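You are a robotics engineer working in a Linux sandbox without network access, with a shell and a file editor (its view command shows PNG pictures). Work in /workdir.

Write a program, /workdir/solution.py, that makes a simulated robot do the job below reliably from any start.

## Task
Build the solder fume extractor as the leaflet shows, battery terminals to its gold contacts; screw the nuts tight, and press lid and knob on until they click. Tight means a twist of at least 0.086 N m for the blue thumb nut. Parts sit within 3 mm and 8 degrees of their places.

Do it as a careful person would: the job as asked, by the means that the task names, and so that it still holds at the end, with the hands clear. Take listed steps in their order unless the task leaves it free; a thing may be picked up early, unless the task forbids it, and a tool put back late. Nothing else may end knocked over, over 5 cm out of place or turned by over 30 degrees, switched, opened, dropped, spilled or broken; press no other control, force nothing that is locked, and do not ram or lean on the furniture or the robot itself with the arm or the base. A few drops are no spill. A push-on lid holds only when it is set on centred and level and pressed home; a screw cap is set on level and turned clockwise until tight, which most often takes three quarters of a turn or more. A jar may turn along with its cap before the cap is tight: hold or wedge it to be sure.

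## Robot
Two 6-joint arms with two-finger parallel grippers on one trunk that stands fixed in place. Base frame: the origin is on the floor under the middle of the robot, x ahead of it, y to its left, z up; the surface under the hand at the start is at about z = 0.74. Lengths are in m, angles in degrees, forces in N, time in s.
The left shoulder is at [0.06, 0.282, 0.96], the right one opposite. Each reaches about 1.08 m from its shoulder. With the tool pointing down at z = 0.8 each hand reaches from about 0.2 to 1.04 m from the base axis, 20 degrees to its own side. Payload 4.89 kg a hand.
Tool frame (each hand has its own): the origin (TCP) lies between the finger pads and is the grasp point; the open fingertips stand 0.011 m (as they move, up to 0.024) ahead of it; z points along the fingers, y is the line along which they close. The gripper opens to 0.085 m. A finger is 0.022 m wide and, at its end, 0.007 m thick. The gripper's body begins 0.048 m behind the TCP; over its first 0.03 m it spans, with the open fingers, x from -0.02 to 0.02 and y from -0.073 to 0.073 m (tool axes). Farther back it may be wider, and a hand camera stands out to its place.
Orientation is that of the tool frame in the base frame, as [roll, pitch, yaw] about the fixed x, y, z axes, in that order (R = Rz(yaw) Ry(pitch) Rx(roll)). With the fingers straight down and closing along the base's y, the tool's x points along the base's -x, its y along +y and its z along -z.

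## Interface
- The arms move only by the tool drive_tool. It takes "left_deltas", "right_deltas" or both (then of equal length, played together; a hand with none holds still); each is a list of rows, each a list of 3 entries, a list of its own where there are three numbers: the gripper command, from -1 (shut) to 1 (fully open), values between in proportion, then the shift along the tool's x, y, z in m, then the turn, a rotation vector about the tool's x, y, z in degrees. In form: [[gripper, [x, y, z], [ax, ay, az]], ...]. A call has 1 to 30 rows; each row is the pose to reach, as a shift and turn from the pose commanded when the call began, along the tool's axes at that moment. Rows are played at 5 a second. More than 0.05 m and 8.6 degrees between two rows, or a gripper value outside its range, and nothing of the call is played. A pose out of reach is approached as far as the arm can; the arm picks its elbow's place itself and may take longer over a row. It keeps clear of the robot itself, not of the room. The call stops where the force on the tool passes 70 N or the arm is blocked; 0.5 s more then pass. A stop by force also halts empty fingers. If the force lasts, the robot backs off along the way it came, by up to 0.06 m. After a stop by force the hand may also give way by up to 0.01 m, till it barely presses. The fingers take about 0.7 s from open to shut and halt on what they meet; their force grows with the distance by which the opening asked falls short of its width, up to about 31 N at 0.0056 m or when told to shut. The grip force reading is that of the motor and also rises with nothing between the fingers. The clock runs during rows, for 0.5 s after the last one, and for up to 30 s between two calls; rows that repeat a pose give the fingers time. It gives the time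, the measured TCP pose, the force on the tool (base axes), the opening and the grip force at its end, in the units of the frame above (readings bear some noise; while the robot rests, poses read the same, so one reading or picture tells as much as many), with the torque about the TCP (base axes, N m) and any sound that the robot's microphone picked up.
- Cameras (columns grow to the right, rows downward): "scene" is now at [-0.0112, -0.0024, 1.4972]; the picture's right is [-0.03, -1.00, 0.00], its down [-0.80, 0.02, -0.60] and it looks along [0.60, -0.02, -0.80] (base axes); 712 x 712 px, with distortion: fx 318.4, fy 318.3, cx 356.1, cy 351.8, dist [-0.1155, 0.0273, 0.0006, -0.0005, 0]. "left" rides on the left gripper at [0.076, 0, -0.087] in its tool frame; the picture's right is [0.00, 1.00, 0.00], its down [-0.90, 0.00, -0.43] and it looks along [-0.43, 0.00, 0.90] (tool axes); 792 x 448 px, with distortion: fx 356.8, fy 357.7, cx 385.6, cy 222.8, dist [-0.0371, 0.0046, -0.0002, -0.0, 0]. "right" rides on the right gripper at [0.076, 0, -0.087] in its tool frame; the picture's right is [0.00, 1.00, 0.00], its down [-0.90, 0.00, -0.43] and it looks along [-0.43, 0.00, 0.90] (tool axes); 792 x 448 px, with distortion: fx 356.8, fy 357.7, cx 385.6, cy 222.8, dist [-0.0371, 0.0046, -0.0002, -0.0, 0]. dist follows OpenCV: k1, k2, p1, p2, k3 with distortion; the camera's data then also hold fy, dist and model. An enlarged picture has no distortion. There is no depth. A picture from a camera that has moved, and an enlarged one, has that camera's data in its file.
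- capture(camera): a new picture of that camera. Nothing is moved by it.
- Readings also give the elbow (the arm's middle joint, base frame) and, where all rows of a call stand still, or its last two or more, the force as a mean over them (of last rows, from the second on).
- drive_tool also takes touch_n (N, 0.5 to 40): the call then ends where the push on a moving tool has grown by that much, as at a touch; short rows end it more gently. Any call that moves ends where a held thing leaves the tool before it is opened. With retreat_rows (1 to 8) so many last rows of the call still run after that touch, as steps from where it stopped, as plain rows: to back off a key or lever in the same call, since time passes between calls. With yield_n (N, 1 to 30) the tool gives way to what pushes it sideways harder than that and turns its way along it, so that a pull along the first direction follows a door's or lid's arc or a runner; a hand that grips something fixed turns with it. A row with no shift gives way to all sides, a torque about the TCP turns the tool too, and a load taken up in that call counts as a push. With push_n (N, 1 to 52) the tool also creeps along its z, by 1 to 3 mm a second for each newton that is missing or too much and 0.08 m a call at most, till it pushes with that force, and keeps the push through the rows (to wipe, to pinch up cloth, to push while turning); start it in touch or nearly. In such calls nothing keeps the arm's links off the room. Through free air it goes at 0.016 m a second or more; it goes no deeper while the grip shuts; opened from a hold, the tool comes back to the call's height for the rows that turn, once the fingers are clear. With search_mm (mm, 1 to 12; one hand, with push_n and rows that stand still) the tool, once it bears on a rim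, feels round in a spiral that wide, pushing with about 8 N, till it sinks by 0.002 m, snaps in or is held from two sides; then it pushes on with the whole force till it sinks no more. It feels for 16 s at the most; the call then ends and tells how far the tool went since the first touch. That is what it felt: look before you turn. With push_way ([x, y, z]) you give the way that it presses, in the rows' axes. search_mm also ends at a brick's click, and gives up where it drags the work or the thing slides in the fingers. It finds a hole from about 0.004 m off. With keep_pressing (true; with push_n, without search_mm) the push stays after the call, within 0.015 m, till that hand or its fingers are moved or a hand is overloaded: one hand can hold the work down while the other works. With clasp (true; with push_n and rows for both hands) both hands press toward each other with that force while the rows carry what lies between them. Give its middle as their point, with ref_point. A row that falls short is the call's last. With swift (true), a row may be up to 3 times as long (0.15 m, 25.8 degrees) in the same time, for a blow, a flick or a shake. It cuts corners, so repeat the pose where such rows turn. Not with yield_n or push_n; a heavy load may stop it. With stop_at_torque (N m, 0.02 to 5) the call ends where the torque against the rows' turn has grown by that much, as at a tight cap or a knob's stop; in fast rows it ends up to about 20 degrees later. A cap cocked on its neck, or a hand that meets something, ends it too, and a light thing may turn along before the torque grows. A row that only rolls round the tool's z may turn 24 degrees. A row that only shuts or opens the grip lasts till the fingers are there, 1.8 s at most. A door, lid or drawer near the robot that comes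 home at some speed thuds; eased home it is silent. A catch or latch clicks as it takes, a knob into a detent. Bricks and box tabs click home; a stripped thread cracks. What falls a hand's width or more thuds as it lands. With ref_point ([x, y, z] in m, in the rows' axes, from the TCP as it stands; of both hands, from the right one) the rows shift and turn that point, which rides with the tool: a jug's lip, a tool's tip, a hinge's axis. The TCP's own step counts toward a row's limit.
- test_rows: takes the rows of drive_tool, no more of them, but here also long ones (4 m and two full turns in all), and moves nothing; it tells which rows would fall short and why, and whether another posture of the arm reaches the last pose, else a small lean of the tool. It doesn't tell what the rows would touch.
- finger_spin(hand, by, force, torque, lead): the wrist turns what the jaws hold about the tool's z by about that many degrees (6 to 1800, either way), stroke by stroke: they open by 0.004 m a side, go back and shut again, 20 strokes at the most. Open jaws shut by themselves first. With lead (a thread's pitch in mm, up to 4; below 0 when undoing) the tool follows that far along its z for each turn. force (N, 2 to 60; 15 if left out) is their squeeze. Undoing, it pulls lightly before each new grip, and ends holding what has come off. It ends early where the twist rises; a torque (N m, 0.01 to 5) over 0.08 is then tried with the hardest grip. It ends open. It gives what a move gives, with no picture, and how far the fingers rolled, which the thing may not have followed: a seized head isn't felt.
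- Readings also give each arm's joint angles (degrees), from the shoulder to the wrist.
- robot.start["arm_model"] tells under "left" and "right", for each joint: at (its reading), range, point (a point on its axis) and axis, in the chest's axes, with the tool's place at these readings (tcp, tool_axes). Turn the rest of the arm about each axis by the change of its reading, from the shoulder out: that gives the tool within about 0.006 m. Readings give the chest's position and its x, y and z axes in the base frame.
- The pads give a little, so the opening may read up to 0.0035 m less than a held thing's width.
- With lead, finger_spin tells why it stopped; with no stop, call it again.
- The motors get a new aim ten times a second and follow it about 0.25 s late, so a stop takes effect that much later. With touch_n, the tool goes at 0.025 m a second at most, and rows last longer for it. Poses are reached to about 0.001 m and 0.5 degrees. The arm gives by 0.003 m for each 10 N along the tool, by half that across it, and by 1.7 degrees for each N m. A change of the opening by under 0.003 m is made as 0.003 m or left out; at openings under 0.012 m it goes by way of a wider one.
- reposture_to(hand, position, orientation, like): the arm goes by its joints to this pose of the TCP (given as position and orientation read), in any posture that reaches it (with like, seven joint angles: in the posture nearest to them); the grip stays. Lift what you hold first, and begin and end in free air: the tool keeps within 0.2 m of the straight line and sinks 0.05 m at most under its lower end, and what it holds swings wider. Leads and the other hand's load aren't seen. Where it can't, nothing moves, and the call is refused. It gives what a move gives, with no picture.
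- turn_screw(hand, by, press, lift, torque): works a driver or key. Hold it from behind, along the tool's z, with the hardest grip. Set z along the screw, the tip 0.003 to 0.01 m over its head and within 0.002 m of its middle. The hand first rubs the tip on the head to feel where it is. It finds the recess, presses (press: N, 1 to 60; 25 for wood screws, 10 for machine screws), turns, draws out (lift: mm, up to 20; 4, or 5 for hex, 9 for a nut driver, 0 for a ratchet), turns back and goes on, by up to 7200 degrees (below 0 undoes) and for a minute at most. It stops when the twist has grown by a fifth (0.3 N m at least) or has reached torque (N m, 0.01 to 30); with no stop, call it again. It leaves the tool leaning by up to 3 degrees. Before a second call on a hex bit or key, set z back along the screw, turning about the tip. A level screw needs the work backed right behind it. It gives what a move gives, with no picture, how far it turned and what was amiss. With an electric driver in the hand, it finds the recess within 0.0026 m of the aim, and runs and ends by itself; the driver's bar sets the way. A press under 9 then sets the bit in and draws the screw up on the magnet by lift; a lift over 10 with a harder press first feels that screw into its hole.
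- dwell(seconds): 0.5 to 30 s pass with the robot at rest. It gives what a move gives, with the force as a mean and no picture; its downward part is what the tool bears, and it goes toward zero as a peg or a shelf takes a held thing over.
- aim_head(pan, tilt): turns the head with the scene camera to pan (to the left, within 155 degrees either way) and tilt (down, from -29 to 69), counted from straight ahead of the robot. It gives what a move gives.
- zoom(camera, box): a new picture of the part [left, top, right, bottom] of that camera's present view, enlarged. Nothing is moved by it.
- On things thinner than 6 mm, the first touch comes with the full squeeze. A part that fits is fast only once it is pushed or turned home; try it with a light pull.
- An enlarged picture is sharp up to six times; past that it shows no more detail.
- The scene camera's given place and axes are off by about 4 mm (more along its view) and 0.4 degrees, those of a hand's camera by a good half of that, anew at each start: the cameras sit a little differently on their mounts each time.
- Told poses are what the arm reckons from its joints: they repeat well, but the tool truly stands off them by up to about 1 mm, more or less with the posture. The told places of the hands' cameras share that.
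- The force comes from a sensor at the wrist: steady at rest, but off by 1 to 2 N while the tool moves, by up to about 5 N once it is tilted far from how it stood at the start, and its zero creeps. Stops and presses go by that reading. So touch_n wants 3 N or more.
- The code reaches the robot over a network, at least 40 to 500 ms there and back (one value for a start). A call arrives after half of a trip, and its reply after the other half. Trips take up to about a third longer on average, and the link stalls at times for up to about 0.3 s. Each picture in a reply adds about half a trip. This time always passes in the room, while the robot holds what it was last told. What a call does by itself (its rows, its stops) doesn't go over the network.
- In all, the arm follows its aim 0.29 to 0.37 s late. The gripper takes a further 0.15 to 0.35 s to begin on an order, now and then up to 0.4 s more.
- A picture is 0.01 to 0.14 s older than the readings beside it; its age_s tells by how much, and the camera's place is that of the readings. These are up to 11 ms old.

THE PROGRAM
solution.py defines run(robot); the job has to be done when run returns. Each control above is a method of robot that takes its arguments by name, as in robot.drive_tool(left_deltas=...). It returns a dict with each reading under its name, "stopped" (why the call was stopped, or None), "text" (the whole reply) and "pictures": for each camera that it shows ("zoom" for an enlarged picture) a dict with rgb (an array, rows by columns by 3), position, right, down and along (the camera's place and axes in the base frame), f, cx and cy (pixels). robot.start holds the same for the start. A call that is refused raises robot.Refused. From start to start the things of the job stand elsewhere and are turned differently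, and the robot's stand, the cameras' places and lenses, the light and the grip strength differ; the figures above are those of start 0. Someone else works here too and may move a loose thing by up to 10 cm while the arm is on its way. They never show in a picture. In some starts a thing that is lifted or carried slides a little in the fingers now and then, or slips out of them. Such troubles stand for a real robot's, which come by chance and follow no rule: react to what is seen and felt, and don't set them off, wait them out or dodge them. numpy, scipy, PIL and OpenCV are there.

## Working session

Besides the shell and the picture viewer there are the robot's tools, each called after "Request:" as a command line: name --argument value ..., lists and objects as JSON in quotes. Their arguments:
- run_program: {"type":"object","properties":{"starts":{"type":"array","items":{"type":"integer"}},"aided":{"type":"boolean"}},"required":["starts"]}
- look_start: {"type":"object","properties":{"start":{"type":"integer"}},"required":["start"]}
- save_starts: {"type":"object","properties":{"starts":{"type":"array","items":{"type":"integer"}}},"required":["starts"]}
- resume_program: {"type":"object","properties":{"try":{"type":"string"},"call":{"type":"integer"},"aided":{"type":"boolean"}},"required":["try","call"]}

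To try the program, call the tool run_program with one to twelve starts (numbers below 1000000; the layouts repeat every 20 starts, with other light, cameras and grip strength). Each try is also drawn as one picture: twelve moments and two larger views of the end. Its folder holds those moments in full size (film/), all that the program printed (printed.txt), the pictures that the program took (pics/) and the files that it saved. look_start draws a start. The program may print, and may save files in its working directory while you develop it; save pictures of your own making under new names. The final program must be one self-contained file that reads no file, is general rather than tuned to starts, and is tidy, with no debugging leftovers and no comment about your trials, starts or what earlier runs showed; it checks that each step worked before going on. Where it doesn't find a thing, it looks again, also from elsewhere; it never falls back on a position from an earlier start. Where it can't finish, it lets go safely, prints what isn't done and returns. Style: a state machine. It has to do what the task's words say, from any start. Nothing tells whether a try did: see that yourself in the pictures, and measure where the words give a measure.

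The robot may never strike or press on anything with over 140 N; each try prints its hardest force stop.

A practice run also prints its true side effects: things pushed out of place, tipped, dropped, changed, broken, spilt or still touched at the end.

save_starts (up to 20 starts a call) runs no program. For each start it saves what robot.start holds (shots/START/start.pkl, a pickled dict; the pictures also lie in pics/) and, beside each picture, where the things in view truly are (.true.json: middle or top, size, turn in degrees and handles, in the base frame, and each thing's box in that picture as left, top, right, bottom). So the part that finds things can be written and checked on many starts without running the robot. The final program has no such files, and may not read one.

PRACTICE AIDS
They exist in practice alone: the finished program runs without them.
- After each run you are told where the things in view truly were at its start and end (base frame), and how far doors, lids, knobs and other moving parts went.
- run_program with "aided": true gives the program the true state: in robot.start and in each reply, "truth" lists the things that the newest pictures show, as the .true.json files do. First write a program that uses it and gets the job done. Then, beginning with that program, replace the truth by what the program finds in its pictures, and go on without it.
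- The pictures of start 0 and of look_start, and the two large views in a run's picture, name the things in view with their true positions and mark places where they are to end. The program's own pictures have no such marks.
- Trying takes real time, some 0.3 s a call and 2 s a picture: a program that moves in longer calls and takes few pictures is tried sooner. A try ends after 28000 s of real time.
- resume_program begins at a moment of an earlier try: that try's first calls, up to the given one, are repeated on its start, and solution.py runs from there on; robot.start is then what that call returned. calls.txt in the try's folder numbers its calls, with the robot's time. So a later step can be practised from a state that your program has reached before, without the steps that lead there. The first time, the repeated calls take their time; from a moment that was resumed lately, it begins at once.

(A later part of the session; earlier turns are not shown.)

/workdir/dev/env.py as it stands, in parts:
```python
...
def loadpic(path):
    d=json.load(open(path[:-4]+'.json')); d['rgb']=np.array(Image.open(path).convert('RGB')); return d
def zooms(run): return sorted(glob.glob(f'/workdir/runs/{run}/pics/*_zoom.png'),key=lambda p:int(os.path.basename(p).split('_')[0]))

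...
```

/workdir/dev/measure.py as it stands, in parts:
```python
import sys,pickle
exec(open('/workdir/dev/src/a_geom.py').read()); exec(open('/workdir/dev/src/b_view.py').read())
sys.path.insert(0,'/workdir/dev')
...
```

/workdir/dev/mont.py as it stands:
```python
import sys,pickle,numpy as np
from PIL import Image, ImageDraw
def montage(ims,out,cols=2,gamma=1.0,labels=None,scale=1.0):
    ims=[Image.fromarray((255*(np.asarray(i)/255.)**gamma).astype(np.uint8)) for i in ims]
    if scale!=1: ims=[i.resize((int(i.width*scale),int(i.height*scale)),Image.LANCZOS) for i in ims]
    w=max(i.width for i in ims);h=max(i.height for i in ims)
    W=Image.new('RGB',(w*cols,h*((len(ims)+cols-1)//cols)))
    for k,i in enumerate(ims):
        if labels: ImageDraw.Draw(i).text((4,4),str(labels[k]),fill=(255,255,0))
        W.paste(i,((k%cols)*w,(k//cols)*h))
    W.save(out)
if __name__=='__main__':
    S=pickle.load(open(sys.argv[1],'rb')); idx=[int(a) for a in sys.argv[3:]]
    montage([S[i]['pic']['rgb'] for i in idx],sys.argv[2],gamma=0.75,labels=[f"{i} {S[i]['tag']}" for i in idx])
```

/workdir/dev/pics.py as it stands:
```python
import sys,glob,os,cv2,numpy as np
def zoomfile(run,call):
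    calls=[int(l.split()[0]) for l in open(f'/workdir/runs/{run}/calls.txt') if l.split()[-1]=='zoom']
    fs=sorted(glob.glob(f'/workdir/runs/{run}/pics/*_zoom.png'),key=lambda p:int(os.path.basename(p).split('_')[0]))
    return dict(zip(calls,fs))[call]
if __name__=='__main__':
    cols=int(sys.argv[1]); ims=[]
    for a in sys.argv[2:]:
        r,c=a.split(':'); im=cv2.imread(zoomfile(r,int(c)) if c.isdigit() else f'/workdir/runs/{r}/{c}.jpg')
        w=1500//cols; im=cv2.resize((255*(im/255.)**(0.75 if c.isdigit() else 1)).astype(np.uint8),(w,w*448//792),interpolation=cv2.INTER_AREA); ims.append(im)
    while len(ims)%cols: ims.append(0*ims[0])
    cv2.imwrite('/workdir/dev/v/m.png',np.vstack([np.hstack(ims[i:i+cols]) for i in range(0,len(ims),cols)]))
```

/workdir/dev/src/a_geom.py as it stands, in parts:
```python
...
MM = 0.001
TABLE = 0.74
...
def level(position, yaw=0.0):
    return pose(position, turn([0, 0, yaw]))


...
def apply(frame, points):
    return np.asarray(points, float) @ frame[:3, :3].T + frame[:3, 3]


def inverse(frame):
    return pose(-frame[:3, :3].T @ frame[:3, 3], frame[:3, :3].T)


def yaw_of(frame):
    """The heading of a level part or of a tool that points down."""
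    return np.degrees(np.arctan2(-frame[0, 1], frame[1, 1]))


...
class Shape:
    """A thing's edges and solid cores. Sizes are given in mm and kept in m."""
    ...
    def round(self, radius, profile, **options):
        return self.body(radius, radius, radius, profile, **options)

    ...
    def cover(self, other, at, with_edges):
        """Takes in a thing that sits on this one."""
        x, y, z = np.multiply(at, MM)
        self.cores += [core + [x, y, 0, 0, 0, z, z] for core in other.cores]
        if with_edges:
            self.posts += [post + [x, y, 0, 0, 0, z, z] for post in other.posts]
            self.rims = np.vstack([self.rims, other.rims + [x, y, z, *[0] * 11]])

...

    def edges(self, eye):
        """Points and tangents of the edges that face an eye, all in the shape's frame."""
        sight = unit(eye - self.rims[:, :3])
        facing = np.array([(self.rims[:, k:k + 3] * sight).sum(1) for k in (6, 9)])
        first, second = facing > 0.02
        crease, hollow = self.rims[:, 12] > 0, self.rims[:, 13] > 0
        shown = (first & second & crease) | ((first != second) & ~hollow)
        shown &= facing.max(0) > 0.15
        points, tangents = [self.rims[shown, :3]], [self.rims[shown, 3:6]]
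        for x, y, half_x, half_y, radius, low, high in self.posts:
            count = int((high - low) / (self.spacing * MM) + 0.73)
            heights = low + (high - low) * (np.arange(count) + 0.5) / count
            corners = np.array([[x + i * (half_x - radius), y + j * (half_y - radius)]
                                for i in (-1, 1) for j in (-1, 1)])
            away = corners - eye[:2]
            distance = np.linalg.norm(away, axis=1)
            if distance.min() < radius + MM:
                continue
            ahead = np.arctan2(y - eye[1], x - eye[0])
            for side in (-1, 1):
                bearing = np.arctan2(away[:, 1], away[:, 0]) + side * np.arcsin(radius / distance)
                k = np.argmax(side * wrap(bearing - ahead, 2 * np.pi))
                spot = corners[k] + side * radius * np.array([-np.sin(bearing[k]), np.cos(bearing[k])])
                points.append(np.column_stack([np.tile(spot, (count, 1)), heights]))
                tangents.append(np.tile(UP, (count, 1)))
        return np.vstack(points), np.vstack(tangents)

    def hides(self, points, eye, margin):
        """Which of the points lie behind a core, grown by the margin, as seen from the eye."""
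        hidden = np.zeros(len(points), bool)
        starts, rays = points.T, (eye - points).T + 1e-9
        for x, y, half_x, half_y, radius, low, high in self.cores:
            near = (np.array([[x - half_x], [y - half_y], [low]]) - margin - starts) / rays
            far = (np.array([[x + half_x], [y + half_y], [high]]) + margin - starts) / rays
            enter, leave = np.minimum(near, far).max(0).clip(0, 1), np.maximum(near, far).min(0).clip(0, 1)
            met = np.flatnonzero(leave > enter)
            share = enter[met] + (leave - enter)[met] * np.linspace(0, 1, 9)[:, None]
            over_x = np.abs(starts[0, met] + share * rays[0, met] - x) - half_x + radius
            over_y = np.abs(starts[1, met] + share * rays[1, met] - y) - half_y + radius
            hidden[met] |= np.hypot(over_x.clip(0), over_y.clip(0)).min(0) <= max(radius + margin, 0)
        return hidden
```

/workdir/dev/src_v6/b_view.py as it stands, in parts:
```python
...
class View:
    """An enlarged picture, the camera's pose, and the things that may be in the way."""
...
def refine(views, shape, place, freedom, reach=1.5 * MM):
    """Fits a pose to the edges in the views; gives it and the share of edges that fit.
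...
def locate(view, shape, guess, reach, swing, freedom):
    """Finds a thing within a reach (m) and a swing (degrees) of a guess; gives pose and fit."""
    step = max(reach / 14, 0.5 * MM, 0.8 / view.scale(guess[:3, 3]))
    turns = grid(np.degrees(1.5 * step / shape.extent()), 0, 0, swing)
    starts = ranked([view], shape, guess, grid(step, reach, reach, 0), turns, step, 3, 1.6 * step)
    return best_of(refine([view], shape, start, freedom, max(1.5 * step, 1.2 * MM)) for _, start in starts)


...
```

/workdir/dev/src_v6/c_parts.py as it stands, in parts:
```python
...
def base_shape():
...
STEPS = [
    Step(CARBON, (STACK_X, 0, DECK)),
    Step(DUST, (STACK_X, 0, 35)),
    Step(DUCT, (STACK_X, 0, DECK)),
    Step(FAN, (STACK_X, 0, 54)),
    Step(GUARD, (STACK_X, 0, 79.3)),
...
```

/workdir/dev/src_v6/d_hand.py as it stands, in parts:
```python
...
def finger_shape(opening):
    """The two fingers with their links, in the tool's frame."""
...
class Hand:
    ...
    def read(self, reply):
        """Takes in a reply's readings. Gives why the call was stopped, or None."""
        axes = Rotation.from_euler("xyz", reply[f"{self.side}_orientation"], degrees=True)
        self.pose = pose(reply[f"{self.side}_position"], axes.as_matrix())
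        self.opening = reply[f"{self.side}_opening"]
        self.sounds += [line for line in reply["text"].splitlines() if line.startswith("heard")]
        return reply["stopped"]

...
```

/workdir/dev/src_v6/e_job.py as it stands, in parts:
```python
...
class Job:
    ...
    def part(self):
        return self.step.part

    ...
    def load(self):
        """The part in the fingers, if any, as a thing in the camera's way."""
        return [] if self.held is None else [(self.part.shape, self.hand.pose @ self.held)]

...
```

```bash
cd /workdir; awk '/^DROP carbon/{f=1} f' runs/022_start136/log.txt | grep -v '#' | cut -c1-170 | head -75; echo; awk '/^DROP fan /{f=1} f' runs/022_start135/log.txt | grep -v '#' | cut -c1-170 | sed -n 10,50p; ls runs/022_start136/*see_base* runs/022_start135/*see_base*
```

```text
DROP carbon filter call 34 [622.  -7. 824.]
RECOVER carbon filter call 34 t 92 real 253
SEEK carbon filter call 36 t 95 real 254
    locate 37 see_base [585.2 -25.5 739.7] [   0.     0.  -156.8] 0.82 off [ 1.5 -1.7 -0.3]
    rigid 37 0.81 [ 0.  0. -0.]
    locate 38 see_placed [625.8  -8.8 761.8] [   0.6   -0.6 -156.8] 0.86 off [2.  0.1 0.1]
    locate 38 see_placed [626.1  -8.8 764.1] [   3.8   -0.2 -156.7] 0.89 off [ 2.3  0.1 -1.6]
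    locate 38 see_placed [621.6  -9.7 770.2] [  -1.8    1.5 -156.7] 0.78 off [-2.2 -0.8 -0.5]
VERIFY carbon filter call 38 t 95 real 259
    locate 39 see_base [585.2 -25.5 739.8] [   0.     0.  -156.8] 0.78 off [-0.  -0.  -0.2]
    rigid 39 0.79 [ 0.  0. -0.]
    locate 40 see_placed [625.7  -8.8 761.2] [  -0.1   -0.6 -156.8] 0.86 off [ 1.8  0.1 -0.6]
    locate 40 see_placed [626.1  -8.8 764.4] [   4.5   -0.4 -156.7] 0.99 off [ 2.3  0.1 -1.4]
    locate 40 see_placed [623.7 -10.4 770.5] [   0.3   -0.3 -156.8] 0.83 off [-0.2 -1.5 -0.3]
    base [585.2 -25.5 739.8] [   0.     0.  -156.8]
RECLAIM carbon filter call 40 t 95 real 264
MEASURE carbon filter call 40 t 95 real 264
CALIBRATE carbon filter call 41 t 104 real 269
    locate 43 calibrate [582.6 -26.5 738.2] [  -0.5   -0.2 -157.2] 0.56 off [-2.6 -1.  -1.6]
    locate 43 calibrate [585.2 -27.4 734.9] [  -0.3   -0.4 -157.2] 0.72 off [-1.6 -1.  -0.9]
    locate 43 calibrate [577.1 -24.7 744.9] [   0.4   -0.7 -156.9] 0.52 off [-6.5 -0.1  1.1]
    locate 45 calibrate [586.3 -29.8 738.8] [  -0.1   -0.2 -156.7] 0.53 off [ 1.1 -2.4 -1.2]
    locate 45 calibrate [587.5 -26.7 734.9] [   0.1   -0.4 -157.1] 0.69 off [ 1.9 -0.9 -1.1]
    locate 45 calibrate [586.  -29.2 739.2] [  -0.4   -0.7 -157.3] 0.52 off [ 1.2 -0.3 -4.8]
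    locate 47 calibrate [584.8 -25.9 734.9] [  -0.5    0.1 -157.2] 0.69 off [-2.7  0.8 -5.1]
    locate 47 calibrate [584.8 -25.9 734.9] [  -0.5    0.1 -157.2] 0.69 off [-3.1  2.4 -1.1]
    locate 47 calibrate [583.6 -20.3 743. ] [   0.    -0.6 -155.8] 0.34 off [-3.5  4.9 -1. ]
    locate 49 calibrate [587.  -32.4 738.5] [  -0.3    0.1 -161. ] 0.41 off [ 2.2 -6.4 -1.5]
    locate 49 calibrate [586.4 -27.8 735.3] [   0.3   -0.4 -157.4] 0.61 off [-0.  -2.8 -0.7]
    locate 49 calibrate [582.3 -31.7 742.4] [   0.3   -0.8 -157.1] 0.41 off [-0.8 -4.8 -1.6]
  !! Trouble("the base isn't where it was")
RECOVER carbon filter call 49 t 123 real 296
SURVEY carbon filter call 51 t 127 real 298
   base [584.8 -25.9 740. ] [  -0.    -0.  -157.2] []
SCOUT carbon filter call 58 t 133 real 340
   base [581.5 -17.7 740. ] [  -0.    -0.  -149.9] [('battery', array([ 557., -191.]), -95), ('dust filter', array([ 655., -292.]), 0), ('battery lid', array([ 552., -256
SEEK carbon filter call 79 t 233 real 556
    locate 81 see_base [586.4 -26.  739.9] [  -0.    -0.  -153.9] 0.47 off [ 4.9 -8.3 -0.1]
    locate 83 see_base [583.7 -22.6 740. ] [   0.    -0.  -154.1] 0.49 off [ 2.1 -4.9 -0. ]
    locate 85 see_base [583.2 -23.  739.2] [   0.    0. -154.] 0.62 off [ 1.6 -5.2 -0.8]
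    rigid 85 0.63 [ 0.  -0.1 -0.1]
    locate 86 see_placed [621.5  -3.5 761.1] [   0.5   -1.1 -154. ] 0.75 off [ 0.5  1.1 -0. ]
    locate 86 see_placed [623.   -6.9 765.1] [  -1.2    0.7 -154. ] 0.80 off [ 2.  -2.3 -0. ]
    locate 86 see_placed [621.9  -5.9 770. ] [  -0.3    1.3 -154. ] 0.78 off [ 1.  -1.3 -0.1]
    fallen? 0.38 [ 510.7 -170.4  770.7] [ -2.5 -90.5  -2.4] tilt 91
    fallen? 0.48 [509.9 -33.2 778.7] [179.   -0.1   8.9] tilt 174
    fallen? 0.56 [504.8 125.9 767. ] [ 0.2 63.8 -0.1] tilt 64
    fallen? 0.54 [ 546.  -140.8  778. ] [ 49.8  43.9 -85.7] tilt 60
    fallen? 0.74 [544.5  82.  767.9] [-54.2  48.7  83.4] tilt 66
    fallen? 0.43 [628.9  -5.4 774.3] [  6.4 -54.5  14.6] tilt 55
    fallen? 0.39 [608.4  -6.2 797.6] [  74.4    9.5 -147.3] tilt 53
    fallen? 0.37 [583.5 -18.5 831.4] [ -5.9 -26.  -29.2] tilt 26
   suspect 88 [544.5  82.  767.9] [-54.2  48.7  83.4] tilt 66 real 723
   EXAMINED 92 0.25 [550.5 104.1 736.3] [-40.8  31.   99.8] tilt 45 truth d 145.0 tilt 6 at [0.627, -0.009, 0.772] real 815
   suspect 92 [583.5 -18.5 831.4] [ -5.9 -26.  -29.2] tilt 26 real 815
   EXAMINED 96 0.24 [599.6 -21.1 819.3] [-22.4  87.2  22.7] tilt 89 truth d 52.2 tilt 6 at [0.627, -0.009, 0.772] real 927
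   suspect 96 [628.9  -5.4 774.3] [  6.4 -54.5  14.6] tilt 55 real 927
   EXAMINED 100 0.55 [624.5  -8.2 761.9] [  -3.1    4.1 -179.9] tilt 3 truth d 3.1 tilt 6 at [0.627, -0.009, 0.772] real 996
RECLAIM carbon filter call 101 t 360 real 1010
MEASURE carbon filter call 101 t 360 real 1010
CALIBRATE carbon filter call 102 t 385 real 1016
    locate 104 calibrate [585.3 -27.7 734.9] [  -0.3   -0.5 -157.2] 0.71 off [ 2.2 -4.7 -4.2]
    locate 104 calibrate [585.3 -27.7 734.9] [  -0.3   -0.5 -157.2] 0.71 off [ 0.5 -3.8 -0.2]
    locate 104 calibrate [579.4 -25.7 742.2] [   0.3   -0.8 -156.8] 0.52 off [-2.2 -3.6 -0.9]
    locate 106 calibrate [586.1 -30.  738.9] [   0.8    0.  -157.1] 0.49 off [ 0.7 -2.3 -1.1]
    locate 106 calibrate [587.5 -26.7 734.9] [   0.1   -0.3 -157.1] 0.70 off [ 1.8 -0.5 -1.1]
    locate 106 calibrate [586.1 -29.6 739.5] [  -0.5   -0.5 -157. ] 0.45 off [ 1.1 -0.3 -4.5]
    locate 108 calibrate [585.  -24.3 736.9] [   0.    -0.2 -156.8] 0.51 off [-2.4  2.4 -3.1]
    locate 108 calibrate [584.9 -25.7 734.8] [  -0.5    0.1 -157.2] 0.70 off [-3.1  2.6 -1.2]
    locate 108 calibrate [585.9 -20.1 742.9] [   0.1   -0.4 -156.2] 0.35 off [-1.2  4.9 -1.1]
    locate 110 calibrate [586.2 -29.3 738. ] [   0.1   -0.3 -158.3] 0.45 off [ 1.4 -3.6 -2. ]
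    locate 110 calibrate [583.7 -28.5 734.6] [  -0.5   -0.  -158.4] 0.42 off [-2.8 -3.8 -1.4]
    locate 110 calibrate [586.1 -32.7 741.5] [  -0.1    0.8 -160.8] 0.38 off [ 2.9 -6.1 -2.5]
  !! Trouble("the base isn't where it was")
RECOVER carbon filter call 110 t 404 real 1038

    fallen? 0.35 [490.5 216.8 776.5] [24.3 82.2 26. ] tilt 85
    fallen? 0.94 [580.8 203.8 743.2] [-0.4  0.1 -3.3] tilt 0
    fallen? 0.54 [527.5   4.9 797.6] [  83.7 -131.9  -81.3] tilt 125
    fallen? 0.39 [555.4  47.4 780.5] [ 37.6  40.6 -16.9] tilt 55
    fallen? 0.57 [536.4  87.6 847.8] [ -27.    65.2 -137.4] tilt 53
    fallen? 0.32 [570.7 167.9 781.4] [-63.2  66.4  59.3] tilt 86
   suspect 203 [580.8 203.8 743.2] [-0.4  0.1 -3.3] tilt 0 real 1425
   EXAMINED 207 0.99 [580.8 203.8 744. ] [ -0.1  -0.4 -93. ] tilt 0 truth d 1.4 tilt 0 at [0.58, 0.205, 0.756] real 1527
RECLAIM fan call 208 t 590 real 1549
MEASURE fan call 208 t 590 real 1549
    locate 210 measure [580.7 203.9 744. ] [  0.   -0.  -92.9] 0.95 off [-0.1  0.1  0. ]
    locate 210 measure [580.7 203.9 744. ] [  0.   -0.  -92.9] 0.95 off [-1.9  0.2  4. ]
    locate 210 measure [580.7 203.9 744.1] [  0.   -0.  -92.9] 0.95 off [ 1.7  0.  -4. ]
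GRASP fan call 210 t 627 real 1555
CARRY fan call 214 t 636 real 1564
    locate 216 see_base [582.7 -19.1 739.3] [   0.     0.  -142.6] 0.57 off [ 0.9  0.1 -0.7]
  !! Trouble("the base isn't where it was")
RECOVER fan call 216 t 640 real 1569
SCOUT fan call 217 t 642 real 1571
   base [583.  -18.7 740. ] [  -0.    -0.  -143.4] [('battery lid', array([ 551., -290.]), -84), ('battery', array([ 588., -216.]), 47), ('finger guard', array([651., 235
CARRY fan call 227 t 672 real 1630
    locate 229 see_base [582.2 -19.1 740.3] [   0.    -0.  -143.6] 0.79 off [-0.7 -0.4  0.3]
    rigid 229 0.80 [-0.   0.   0.1]
ALIGN fan call 229 t 680 real 1639
    locate 232 see_held [616.5   4.2 843.2] [  0.1  -0.1 -53.9] 0.96 off [ 0.1 -1.  -0.2]
    locate 232 see_held [616.5   4.3 843.2] [  0.1  -0.1 -53.9] 0.96 off [-1.2 -1.9  2.2]
    locate 232 see_held [616.5   4.2 843.2] [  0.1  -0.  -53.9] 0.96 off [ 1.3 -0.  -2.7]
    locate 233 see_base [581.1 -20.  740.6] [  -0.     0.  -143.8] 0.74 off [-1.1 -0.9  0.6]
    base [581.1 -20.  740.7] [  -0.     0.  -143.8]
    held [ 0.53 -0.98 28.39] tilt 0.2
INSERT fan call 233 t 685 real 1648
RETRY fan call 242 t 701 real 1667
ALIGN fan call 243 t 702 real 1669
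    locate 246 see_held [615.6   4.1 843. ] [ -0.1  -0.4 -54. ] 0.97 off [ 0.  0. -0.]
    locate 246 see_held [615.6   4.1 843. ] [ -0.1  -0.4 -54. ] 0.97 off [-1.2 -0.9  2.4]
    locate 246 see_held [615.5   4.1 843.1] [ -0.1  -0.4 -54. ] 0.97 off [ 1.2  0.9 -2.5]
    locate 247 see_base [582.3 -19.3 740. ] [  -0.    -0.  -143.9] 0.74 off [1.2 0.8 0. ]
    base [582.  -19.2 740.5] [   0.    -0.  -143.7]
    held [ 0.53 -0.98 28.4 ] tilt 0.2
INSERT fan call 247 t 705 real 1676
RELEASE fan call 255 t 720 real 1694
runs/022_start135/f216_see_base.jpg
runs/022_start136/f081_see_base.jpg
runs/022_start136/f083_see_base.jpg
runs/022_start136/f192_see_base.jpg
runs/022_start136/f194_see_base.jpg
runs/022_start136/f196_see_base.jpg
```

```bash
cd /workdir/dev; python3 pics.py 2 022_start135:f216_see_base 022_start135:229 022_start135:232 022_start135:233 022_start136:49 022_start136:110; awk '/^INSERT fan duct/{f=1} /^RELEASE fan duct/{f=0} f' ../runs/022_start135/log.txt | cut -c1-200 | head -50;  awk '/^INSERT fan call/{f=1} /^RELEASE fan call/{f=0} f' ../runs/022_start135/log.txt | grep '#' | cut -c1-200 | head -30
```

```text
INSERT fan duct call 141 t 411 real 982
     # 142 415.2 left {'touch_n': 4} [0.6165, 0.007, 0.8662] [180.0, 0.5, -143.9] F [-0.6, -0.2, 0.4] 0.0601 z 96.6 []
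     # 147 422.2 left {'touch_n': 4} [0.6169, 0.0062, 0.86] [-180.0, 0.6, -144.0] F [-4.1, 2.6, 1.3] 0.0601 z 90.4 []
     # 148 424.1 left {'touch_n': 4} [0.6168, 0.0063, 0.849] [-179.8, 0.7, -144.0] F [-1.2, 0.8, -0.8] 0.0601 z 79.4 ['stopped in row 6 (left hand): touch; the c']
     # 149 425.9 left {'push_n': 8} [0.6168, 0.0066, 0.8372] [-179.9, 0.6, -144.0] F [-2.5, 2.0, 0.8] 0.0601 z 67.6 []
     # 150 428.5 left {'push_n': 2} [0.6169, 0.0061, 0.8354] [-179.9, 0.6, -144.0] F [-3.1, 1.9, 0.8] 0.0601 z 65.8 []
     # 151 430.0 left {'touch_n': 4} [0.617, 0.0061, 0.8305] [180.0, 0.6, -144.1] F [-1.0, 0.4, -0.5] 0.0601 z 60.9 ['stopped in row 4 (left hand): touch; the c']
     # 152 431.8 left {'push_n': 8} [0.6167, 0.006, 0.8181] [-179.6, 0.5, -144.1] F [-3.9, 1.7, -0.2] 0.0601 z 48.5 []
     # 153 434.4 left {'push_n': 2} [0.6171, 0.0064, 0.8163] [-179.6, 0.5, -144.1] F [-4.1, 1.8, 0.4] 0.0601 z 46.7 []
     # 154 436.8 left {'touch_n': 4} [0.6168, 0.0063, 0.799] [-179.7, 0.5, -143.8] F [-1.9, 0.4, -0.8] 0.0601 z 29.4 ['stopped in row 8 (left hand): touch; the c']
     # 155 438.6 left {'push_n': 8} [0.6172, 0.0063, 0.7992] [-179.9, 0.2, -143.9] F [-2.5, 1.6, 6.7] 0.0601 z 29.6 []
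     # 156 441.1 left {'push_n': 2} [0.617, 0.0063, 0.7993] [-179.8, 0.4, -143.8] F [-1.5, 0.7, 0.1] 0.0601 z 29.7 []
RETRY fan duct call 156 t 441 real 1017
ALIGN fan duct call 157 t 445 real 1022
     # 159 447.9 left {'touch_n': 4} [0.6158, 0.006, 0.8713] [179.9, 0.7, -143.8] F [-0.6, 0.0, -0.3] 0.0601 z 101.7 []
    locate 160 see_held [616.2   4.6 837.7] [ 0.2 -0.2 36.3] 1.00 off [ 0.1  0.1 -0.2]
    locate 160 see_held [616.3   4.6 837.7] [ 0.2 -0.2 36.3] 1.00 off [-1.1 -0.8  2.3]
    locate 160 see_held [616.2   4.6 837.8] [ 0.2 -0.2 36.3] 1.00 off [ 1.3  0.9 -2.6]
    locate 161 see_base [581.9 -20.8 740.4] [  -0.    -0.  -144.1] 0.77 off [-1.2 -1.1  0.4]
    base [581.9 -20.7 740.5] [  -0.   -0. -144.]
    held [ 0.63 -0.93 33.69] tilt 0.4
INSERT fan duct call 161 t 448 real 1028
     # 162 450.7 left {'touch_n': 4} [0.6156, 0.0049, 0.8699] [-179.7, 0.4, -144.3] F [-0.7, 0.0, -0.4] 0.0601 z 95.7 []
     # 163 453.0 left {'touch_n': 4} [0.6162, 0.0057, 0.8632] [-179.7, 0.4, -144.3] F [-0.9, 0.9, 0.0] 0.0601 z 89.0 []
     # 164 458.7 left {'touch_n': 4} [0.6161, 0.0058, 0.7995] [-179.8, 0.4, -144.3] F [-1.1, 0.5, 0.5] 0.0601 z 25.3 ['stopped in row 22 (left hand): touch; the ']
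     # 165 460.4 left {'push_n': 8} [0.6161, 0.0057, 0.7993] [-179.8, 0.7, -144.2] F [0.4, 0.8, 6.4] 0.0601 z 25.1 []
     # 166 468.9 left {'push_n': 8, 'search_mm': 3} [0.6152, 0.0075, 0.7949] [-179.6, 0.3, -144.6] F [-1.0, 0.9, 1.0] 0.0601 z 20.7 ['the left tool went since the first touch: [-0.0007, 0.0018, -0.004
     # 167 471.4 left {'push_n': 2} [0.6155, 0.007, 0.7949] [-179.5, 0.3, -144.6] F [-1.1, -0.4, 1.7] 0.0601 z 20.7 []
     # 168 472.9 left {'touch_n': 4} [0.6154, 0.007, 0.7949] [-179.5, 0.3, -144.6] F [-0.9, 0.0, 0.6] 0.0601 z 20.7 ['stopped in row 3 (left hand): touch; the c']
     # 234 688.3 left {'touch_n': 4} [0.6143, 0.0061, 0.8647] [179.8, -0.3, -144.1] F [-1.4, 0.2, -1.1] 0.0601 z 95.6 []
     # 240 696.2 left {'touch_n': 4} [0.6146, 0.005, 0.8623] [179.5, 0.0, -144.1] F [-0.9, 0.3, -0.2] 0.0601 z 93.2 ['stopped in row 7 (left hand): touch; the c']
     # 241 698.0 left {'push_n': 8} [0.6146, 0.0049, 0.8621] [179.8, 0.0, -144.1] F [-2.9, 1.7, 8.4] 0.0601 z 93.0 []
     # 242 700.6 left {'push_n': 2} [0.6147, 0.0059, 0.8615] [179.4, 0.1, -144.1] F [-0.8, 2.7, 0.1] 0.0601 z 92.4 []
     # 245 704.6 left {'touch_n': 4} [0.6152, 0.0058, 0.871] [-179.9, 0.1, -144.1] F [-1.0, -0.2, -1.5] 0.0601 z 101.9 []
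     # 248 708.2 left {'touch_n': 4} [0.6153, 0.0066, 0.8646] [179.7, 0.4, -144.1] F [-1.1, -0.1, -0.2] 0.0601 z 95.7 []
     # 253 715.0 left {'touch_n': 4} [0.616, 0.0066, 0.8576] [179.7, 0.3, -143.6] F [-1.0, -0.1, -0.5] 0.0601 z 88.7 []
     # 254 718.2 left {'touch_n': 4} [0.6158, 0.0066, 0.8261] [179.7, 0.3, -143.6] F [-0.7, -0.6, -1.0] 0.0601 z 57.2 []
     # 255 720.5 left {'touch_n': 4} [0.6157, 0.0066, 0.8222] [179.7, 0.3, -143.6] F [-0.6, -0.4, 0.5] 0.0601 z 53.3 ['stopped in row 8 (left hand): touch; the c']
```

View /workdir/dev/v/m.png

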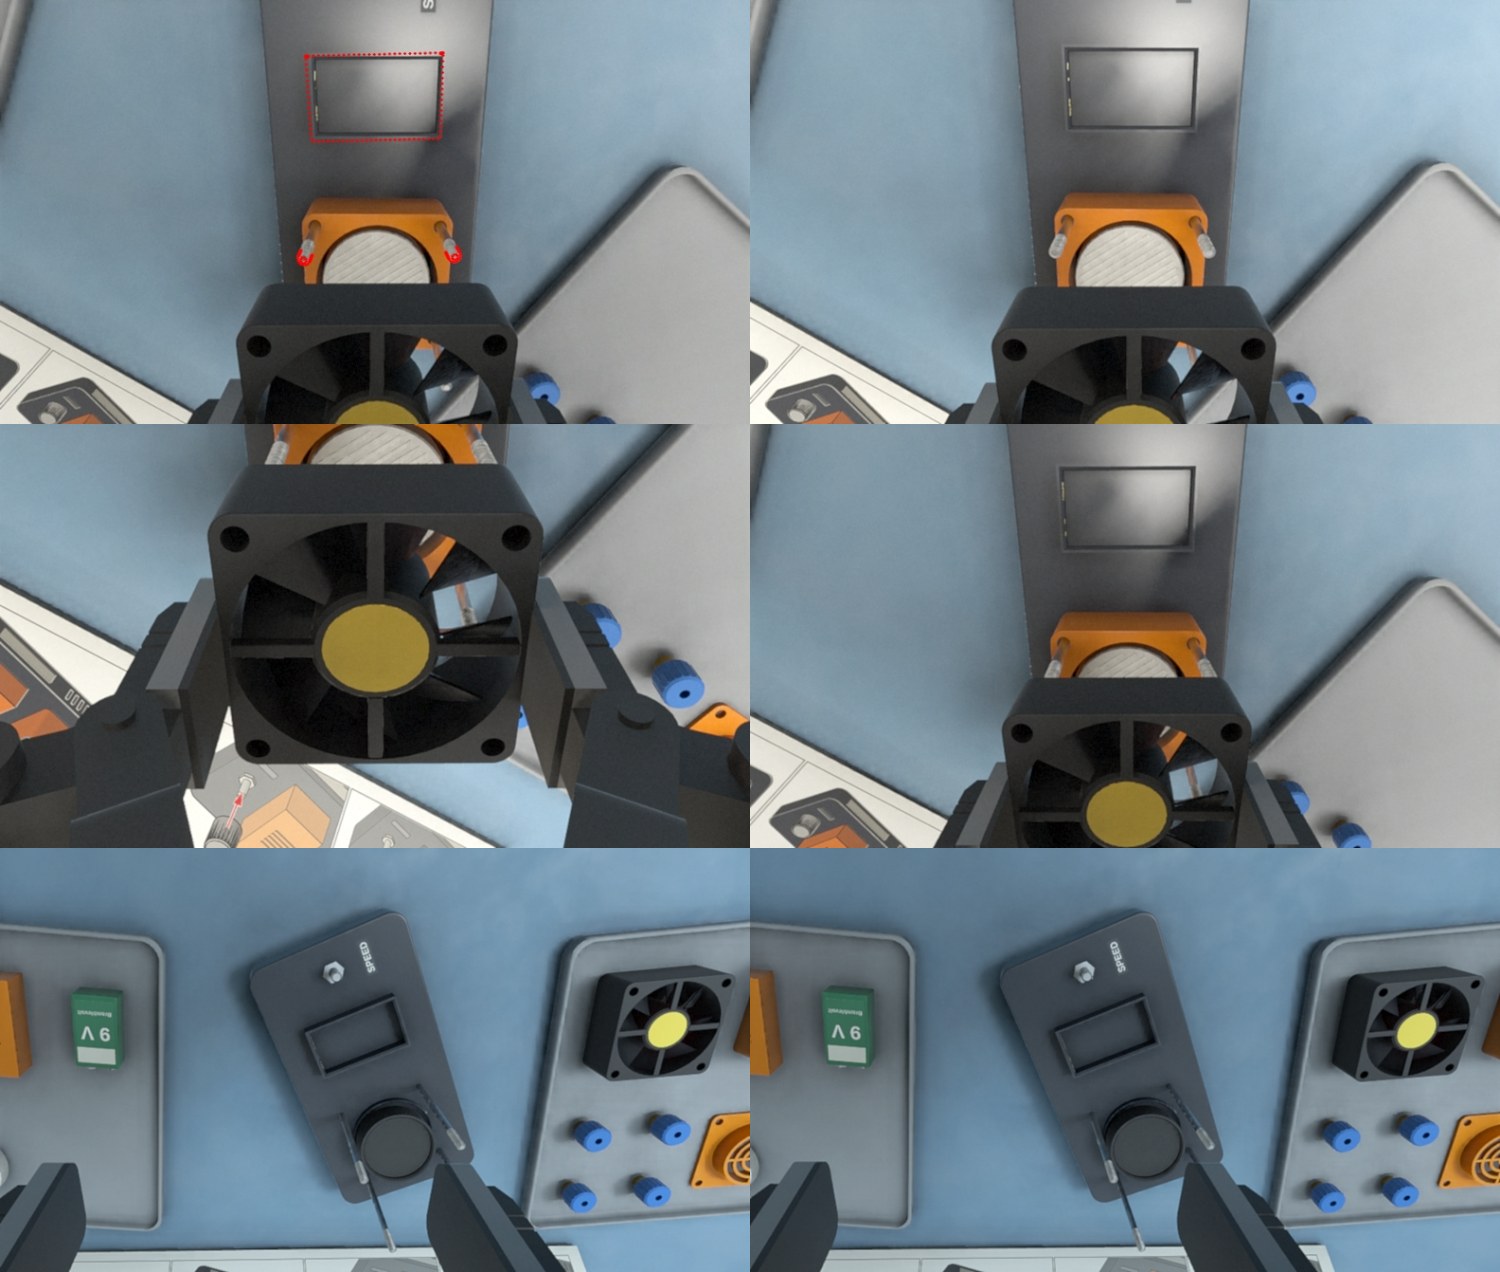

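```bash
cd /workdir/dev; cat env.py; sed -n 1,40p drops.py
```

```text
import sys,pickle,glob,time,os,json
from PIL import Image
for f in ('a_geom','b_view','c_parts','d_hand'):
    exec(compile(open(f'/workdir/dev/src/{f}.py').read(),f'/workdir/dev/src/{f}.py','exec'))
from mont import montage
TRUE={'base':'extractor base','carbon filter':'carbon filter','dust filter':'dust filter','fan duct':'fan duct','fan':'extractor fan','finger guard':'finger guard','battery':'nine volt battery','battery lid':'battery lid','speed knob':'speed knob','thumb nut':'blue thumb nut'}
def draw(view,shape,place,img=None,col=(255,0,0),r=14):
    img=(255*(view.rgb/255.)**0.75).astype(np.uint8) if img is None else img
    pts=view.edges(shape,place)[0]
    for u,v in view.project(pts): cv2.circle(img,(int(u*16),int(v*16)),r,col,-1,cv2.LINE_AA,4)
    return img
def show(p): return '%s %s'%(np.round(p[:3,3]*1000,1),np.round(turn_of(p[:3,:3]),1))
np.set_printoptions(suppress=True,linewidth=200)
def loadpic(path):
    d=json.load(open(path[:-4]+'.json')); d['rgb']=np.array(Image.open(path).convert('RGB')); return d
def zooms(run): return sorted(glob.glob(f'/workdir/runs/{run}/pics/*_zoom.png'),key=lambda p:int(os.path.basename(p).split('_')[0]))

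def runviews(run):
    """call number -> (picture path, snapshot before it)"""
    calls=[int(l.split()[0]) for l in open(f'/workdir/runs/{run}/calls.txt') if l.split()[-1]=='zoom']
    S={k:pickle.loads(v) for k,v in pickle.load(open(f'/workdir/runs/{run}/snaps.pkl','rb')).items()}
    out={}
    for c,p in zip(calls,zooms(run)):
        k=max(k for k in S if k<c); out[c]=(p,S[k])
    return out
def handview(p,S,opening=None,held=None):
    h=S['hands'][S['side']=='right']
    v=View(loadpic(p),h['mount_error']); tool=v.told@inverse(h['mount'])
    st=STEPS[len(STEPS)-S['todo']]
    op=(st.part.width*MM if S['d']['held'] is not None else (h['grip']+1)/2*FULL_OPENING)
    v.blockers.append((finger_shape(op),tool))
    if S['d']['held'] is not None: v.blockers.append((st.part.shape,tool@S['d']['held']))
    return v,tool
def assembly(S,edges=True):
    sh=base_shape()
    for st in STEPS[:len(STEPS)-S['todo']]: sh.cover(st.part.shape,st.seat,edges or st.fixing=='screw')
    return sh
Step.seat_on=lambda self,base: base@pose(np.multiply(self.seat,MM))
exec(open('/workdir/dev/env.py').read())
SHOTS=[]
for f in sorted(glob.glob('/workdir/runs/01[45]_start*/shots.pkl')):
    for s in pickle.load(open(f,'rb')):
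        s['run']=f.split('/')[-2][-2:]; SHOTS.append(s)
def sview(s):
    v=View(s['pic'],s.get('mount_error'))
    if 'mount' in s: v.blockers.append((finger_shape(FULL_OPENING),v.told@inverse(s['mount'])))
    return v
CLOSE=[s for s in SHOTS if s['tag']=='close']
def crop(s,half=0.045,size=260,img=None):
    v=sview(s); c=v.project(np.array(s['t']['centre'])); r=half*v.scale(np.array(s['t']['centre']))
    img=(255*(v.rgb/255.)**0.75).astype(np.uint8) if img is None else img
    M=np.array([[size/2/r,0,size/2-c[0]*size/2/r],[0,size/2/r,size/2-c[1]*size/2/r]])
    out=cv2.warpAffine(img,M,(size,size),flags=cv2.INTER_AREA)
    cv2.putText(out,'%s/%d t%d'%(s['run'],s['n'],s['t']['tilt']),(3,14),0,0.45,(255,255,0),1,cv2.LINE_AA)
    return out
def sheet(imgs,cols,path):
    imgs=list(imgs); imgs+=[imgs[0]*0]*(-len(imgs)%cols)
    Image.fromarray(np.vstack([np.hstack(imgs[i:i+cols]) for i in range(0,len(imgs),cols)])).save(path)
PARTOF=lambda s: STEPS[s['step']].part
def world(s):
    sh=base_shape()
    for st in STEPS[:s['built']]: sh.cover(st.part.shape,st.seat,False)
    return [(sh,s['base'])]+[(leaflet_shape(),p) for p in s['foot']]
def pair(run,n):
    k=[i for i,s in enumerate(CLOSE) if s['run']==run and s['n']==n][0]; return CLOSE[k],CLOSE[k+1]
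```

```bash
cd /workdir/dev; cat > t_base.py <<'E'
exec(open('/workdir/dev/env.py').read())
import inspect,re
src=open('/workdir/dev/src/a_geom.py').read()
i=src.index('    def edges(self, eye):'); j=src.index('    def hides(')
import textwrap
body=textwrap.dedent(src[i:j]); line=[l for l in body.split('\n') if '0.15' in l][0]
V={}
for name,new in (('v6','    shown &= facing.max(0) > 0.15'),('crease','    shown &= ~crease | (facing.max(0) > 0.15)'),('none','')):
    g=dict(globals()); exec(body.replace(line,new),g); V[name]=g['edges']
def rigid(S):
    sh=base_shape(); todo=[s for s in STEPS if s not in STEPS[6:9]] if HARN else STEPS
    for st in todo[:len(todo)-S['todo']]: sh.cover(st.part.shape,st.seat,st.fixing!='lay')
    return sh,todo[len(todo)-S['todo']]
out=[]
for run in sys.argv[1:]:
    HARN=not run.startswith('012')
    calls=[int(l.split()[0]) for l in open(f'/workdir/runs/{run}/calls.txt') if l.split()[-1]=='zoom']; P=dict(zip(calls,zooms(run)))
    SN={k:pickle.loads(v) for k,v in pickle.load(open(f'/workdir/runs/{run}/snaps.pkl','rb')).items()}
    for c,S in SN.items():
        if S['state']!='insert' or c not in P or c-1 not in P or S['todo']>(9 if HARN else 12): continue
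        sh,st=rigid(S); h=S['hands'][S['side']=='right']; vs=[]
        for k in (c,c-1):
            v=View(loadpic(P[k]),h['mount_error']); tool=v.told@inverse(h['mount'])
            v.blockers+=[(finger_shape(st.part.width*MM),tool),(st.part.shape,tool@S['d']['held'])]; vs.append(v)
        b=S['d']['base']; guess=level([*b[:2,3],TABLE],yaw_of(b)); row=[]
        for n,f in V.items():
            Shape.edges=f
            p,s=locate(vs[0],sh,guess,5*MM,4,(4,4,0.5,0,0,3)); p,_=refine(vs,sh,p,(0.5,0.5,0.3,0,0,0.3),0.8*MM)
            row.append((s,len(vs[0].edges(sh,p)[0]),apply(p,np.multiply(st.seat,MM))[:2]*1000,yaw_of(p)))
        print(run,c,'%-14s'%st.part.name,S['side'][0],' | '.join('%.2f %3d %s %.2f'%(s,n,np.round(q-row[2][2],2),y-row[2][3]) for s,n,q,y in row),flush=True)
E
(OMP_NUM_THREADS=1 python3 t_base.py 022_start132 022_start133 022_start134 022_start135 > v/o1.txt &  OMP_NUM_THREADS=1 python3 t_base.py 022_start136 022_start137 022_start138 022_start139 > v/o2.txt; wait); cat v/o1.txt v/o2.txt | cut -c10-
```

```text
132 49 carbon filter  r 0.96 294 [-0.01 -0.  ] -0.01 | 0.96 307 [0. 0.] 0.00 | 0.96 307 [0. 0.] 0.00
132 95 dust filter    r 0.95 259 [ 0. -0.] -0.01 | 0.96 306 [0. 0.] 0.00 | 0.96 306 [0. 0.] 0.00
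132 126 fan duct       l 0.93 266 [-0.02 -0.01] -0.01 | 0.93 280 [0. 0.] 0.00 | 0.93 280 [0. 0.] 0.00
132 158 fan            l 0.95 290 [-0.01 -0.01] -0.00 | 0.95 304 [0. 0.] 0.00 | 0.95 304 [0. 0.] 0.00
132 251 finger guard   l 0.97 304 [-0.01 -0.  ] 0.00 | 0.97 319 [0. 0.] 0.00 | 0.97 319 [0. 0.] 0.00
132 278 thumb nut      l 0.95 418 [ 0.02 -0.01] 0.00 | 0.95 510 [0. 0.] 0.00 | 0.95 510 [0. 0.] 0.00
132 311 battery        r 0.88 235 [ 0. -0.] 0.01 | 0.88 243 [0. 0.] 0.00 | 0.88 243 [0. 0.] 0.00
132 334 battery lid    r 0.76 126 [0. 0.] -0.01 | 0.76 130 [0. 0.] 0.00 | 0.76 130 [0. 0.] 0.00
133 119 carbon filter  l 0.86 273 [-0. -0.] 0.00 | 0.86 282 [0. 0.] 0.00 | 0.86 282 [0. 0.] 0.00
133 145 dust filter    r 0.90 375 [0. 0.] -0.00 | 0.90 388 [0. 0.] 0.00 | 0.90 388 [0. 0.] 0.00
133 168 fan duct       l 1.00  34 [-0.   -0.07] -0.09 | 1.00  61 [0. 0.] 0.00 | 1.00  61 [0. 0.] 0.00
133 270 finger guard   l 0.92 157 [-0.01 -0.01] 0.01 | 0.92 169 [0. 0.] 0.00 | 0.92 169 [0. 0.] 0.00
133 297 thumb nut      l 0.87 147 [-0.02 -0.02] -0.03 | 0.87 179 [0. 0.] 0.00 | 0.87 179 [0. 0.] 0.00
133 334 battery        r 0.95 249 [ 0. -0.] 0.00 | 0.95 254 [0. 0.] 0.00 | 0.95 254 [0. 0.] 0.00
133 362 battery lid    r 0.95 165 [-0. -0.] -0.01 | 0.95 172 [0. 0.] 0.00 | 0.95 172 [0. 0.] 0.00
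133 403 speed knob     r 0.92 288 [ 0.02 -0.01] -0.02 | 0.92 288 [ 0.02 -0.01] -0.02 | 0.94 333 [0. 0.] 0.00
134 36 carbon filter  r 0.92 282 [0. 0.] -0.00 | 0.91 290 [0. 0.] 0.00 | 0.91 290 [0. 0.] 0.00
134 63 dust filter    r 0.88 372 [ 0. -0.] -0.00 | 0.87 384 [0. 0.] 0.00 | 0.87 384 [0. 0.] 0.00
134 124 fan duct       l 1.00  29 [-0.08  0.17] 0.10 | 1.00  55 [0. 0.] 0.00 | 1.00  55 [0. 0.] 0.00
134 151 fan            l 1.00  45 [-0.    0.05] 0.03 | 1.00  75 [0. 0.] 0.00 | 1.00  75 [0. 0.] 0.00
134 177 finger guard   l 0.90 132 [-0.13  0.13] -0.03 | 0.92 162 [0. 0.] 0.00 | 0.92 162 [0. 0.] 0.00
134 261 thumb nut      l 0.93 134 [-0.07 -0.03] 0.05 | 0.94 188 [0. 0.] 0.00 | 0.94 188 [0. 0.] 0.00
134 338 battery        r 0.91 247 [-0. -0.] -0.00 | 0.90 254 [0. 0.] 0.00 | 0.90 254 [0. 0.] 0.00
134 365 battery lid    r 0.92 142 [0. 0.] 0.00 | 0.92 146 [0. 0.] 0.00 | 0.92 146 [0. 0.] 0.00
134 388 speed knob     r 0.96 293 [ 0.03 -0.02] 0.01 | 0.96 293 [ 0.03 -0.02] 0.01 | 0.95 337 [0. 0.] 0.00
135 57 carbon filter  r 0.76 280 [-0.    0.01] 0.04 | 0.79 288 [0. 0.] 0.00 | 0.79 288 [0. 0.] 0.00
135 108 dust filter    r 0.79 300 [-0. -0.] -0.00 | 0.79 304 [0. 0.] 0.00 | 0.79 304 [0. 0.] 0.00
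135 141 fan duct       l 0.77 155 [1.1  0.57] -0.13 | 0.82 204 [0. 0.] 0.00 | 0.82 204 [0. 0.] 0.00
135 161 fan duct       l 0.83 155 [ 0.1  -0.15] -0.13 | 0.91 204 [0. 0.] 0.00 | 0.91 204 [0. 0.] 0.00
135 233 fan            l 0.74 174 [-0.76 -0.98] -0.22 | 0.87 214 [0. 0.] 0.00 | 0.87 214 [0. 0.] 0.00
135 247 fan            l 0.88 155 [ 0.09 -0.13] -0.10 | 0.90 207 [0. 0.] 0.00 | 0.90 207 [0. 0.] 0.00
135 273 finger guard   l 0.65 175 [-0.84 -0.94] -0.17 | 0.85 214 [0. 0.] 0.00 | 0.85 214 [0. 0.] 0.00
135 296 thumb nut      l 0.91 226 [-0.01  0.  ] 0.02 | 0.91 287 [0. 0.] 0.00 | 0.91 287 [0. 0.] 0.00
135 337 battery        r 0.90 219 [ 0. -0.] 0.00 | 0.89 224 [0. 0.] 0.00 | 0.89 224 [0. 0.] 0.00
135 358 battery lid    r 0.92 205 [ 0. -0.] 0.00 | 0.91 211 [0. 0.] 0.00 | 0.91 211 [0. 0.] 0.00
135 385 speed knob     r 1.00  76 [-0.   -0.01] 0.00 | 1.00  78 [0. 0.] 0.00 | 1.00  78 [0. 0.] 0.00
136 310 carbon filter  l 0.90 288 [0. 0.] 0.00 | 0.90 299 [0. 0.] 0.00 | 0.90 299 [0. 0.] 0.00
136 336 dust filter    r 0.84 277 [0.   0.01] 0.02 | 0.84 281 [0. 0.] 0.00 | 0.84 281 [0. 0.] 0.00
136 363 fan duct       l 0.84 163 [ 0.03 -0.11] -0.04 | 0.87 216 [0. 0.] 0.00 | 0.87 216 [0. 0.] 0.00
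136 390 fan            l 0.83 166 [ 0.02 -0.09] -0.02 | 0.86 218 [0. 0.] 0.00 | 0.86 218 [0. 0.] 0.00
136 476 finger guard   l 0.89 165 [ 0.02 -0.12] -0.05 | 0.92 216 [0. 0.] 0.00 | 0.92 216 [0. 0.] 0.00
136 503 thumb nut      l 0.94 223 [-0.02 -0.  ] 0.03 | 0.93 284 [0. 0.] 0.00 | 0.93 284 [0. 0.] 0.00
136 545 battery        r 0.87 216 [-0.01 -0.01] -0.03 | 0.90 222 [0. 0.] 0.00 | 0.90 222 [0. 0.] 0.00
136 632 battery lid    r 0.80 240 [-0. -0.] 0.00 | 0.80 246 [0. 0.] 0.00 | 0.80 246 [0. 0.] 0.00
136 661 speed knob     r 0.97  76 [-0.01  0.  ] 0.00 | 0.97  79 [0. 0.] 0.00 | 0.97  79 [0. 0.] 0.00
137 53 dust filter    r 0.94 298 [-0.   -0.01] -0.03 | 0.92 302 [0. 0.] 0.00 | 0.92 302 [0. 0.] 0.00
137 140 fan duct       l 0.75 111 [ 0.84 -0.26] -0.78 | 0.95 206 [0. 0.] 0.00 | 0.95 206 [0. 0.] 0.00
137 150 fan duct       l 0.75 111 [1.13 0.17] -0.08 | 0.90 201 [0. 0.] 0.00 | 0.90 201 [0. 0.] 0.00
137 179 fan            l 0.84 160 [-0.02  0.06] 0.07 | 0.88 209 [0. 0.] 0.00 | 0.88 209 [0. 0.] 0.00
137 202 finger guard   l 0.90 170 [ 0.01 -0.  ] -0.03 | 0.93 206 [0. 0.] 0.00 | 0.93 206 [0. 0.] 0.00
137 250 thumb nut      l 0.93 230 [-0.02  0.01] 0.02 | 0.95 292 [0. 0.] 0.00 | 0.95 292 [0. 0.] 0.00
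137 289 battery        r 0.93 219 [0.01 0.  ] 0.01 | 0.93 223 [0. 0.] 0.00 | 0.93 223 [0. 0.] 0.00
137 314 battery lid    r 0.93 210 [0. 0.] 0.00 | 0.94 216 [0. 0.] 0.00 | 0.94 216 [0. 0.] 0.00
137 341 speed knob     r 1.00  76 [-0.01 -0.  ] 0.00 | 1.00  78 [0. 0.] 0.00 | 1.00  78 [0. 0.] 0.00
138 36 carbon filter  r 0.97 286 [-0.  0.] 0.00 | 0.97 298 [0. 0.] 0.00 | 0.97 298 [0. 0.] 0.00
138 61 dust filter    r 0.96 297 [-0. -0.] 0.00 | 0.95 309 [0. 0.] 0.00 | 0.95 309 [0. 0.] 0.00
138 139 fan duct       l 0.95 243 [-0.08  0.09] 0.01 | 0.96 276 [0. 0.] 0.00 | 0.96 276 [0. 0.] 0.00
138 161 fan            l 0.96 241 [-0.01  0.06] -0.02 | 0.97 277 [0. 0.] 0.00 | 0.97 277 [0. 0.] 0.00
138 202 thumb nut      l 0.95 297 [-0.03  0.01] 0.01 | 0.95 394 [0. 0.] 0.00 | 0.95 394 [0. 0.] 0.00
138 244 battery        r 0.89 245 [-0.  0.] 0.01 | 0.90 252 [0. 0.] 0.00 | 0.90 252 [0. 0.] 0.00
138 271 battery lid    r 0.92 242 [-0.   -0.01] -0.00 | 0.88 248 [0. 0.] 0.00 | 0.88 248 [0. 0.] 0.00
139 111 carbon filter  r 0.85 324 [ 0. -0.] 0.00 | 0.85 331 [0. 0.] 0.00 | 0.85 331 [0. 0.] 0.00
139 150 dust filter    r 0.86 378 [-0. -0.] 0.00 | 0.86 391 [0. 0.] 0.00 | 0.86 391 [0. 0.] 0.00
139 224 fan duct       l 1.00  34 [ 0.01 -0.02] 0.42 | 1.00  56 [0. 0.] 0.00 | 1.00  56 [0. 0.] 0.00
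139 256 fan            l 1.00  51 [ 0.01 -0.  ] 0.03 | 1.00  57 [0. 0.] 0.00 | 1.00  57 [0. 0.] 0.00
139 278 finger guard   l 0.93 166 [ 0.01 -0.01] 0.00 | 0.94 180 [0. 0.] 0.00 | 0.94 180 [0. 0.] 0.00
139 307 thumb nut      l 0.89 142 [-0.05 -0.02] -0.03 | 0.88 176 [0. 0.] 0.00 | 0.88 176 [0. 0.] 0.00
139 433 battery        r 0.78 241 [0. 0.] -0.01 | 0.78 247 [0. 0.] 0.00 | 0.78 247 [0. 0.] 0.00
139 456 battery lid    r 0.93 144 [-0.   -0.02] -0.05 | 0.92 148 [0. 0.] 0.00 | 0.92 148 [0. 0.] 0.00
139 485 speed knob     r 0.96 304 [0.07 0.  ] -0.01 | 0.96 304 [0.07 0.  ] -0.01 | 0.96 348 [0. 0.] 0.00
```

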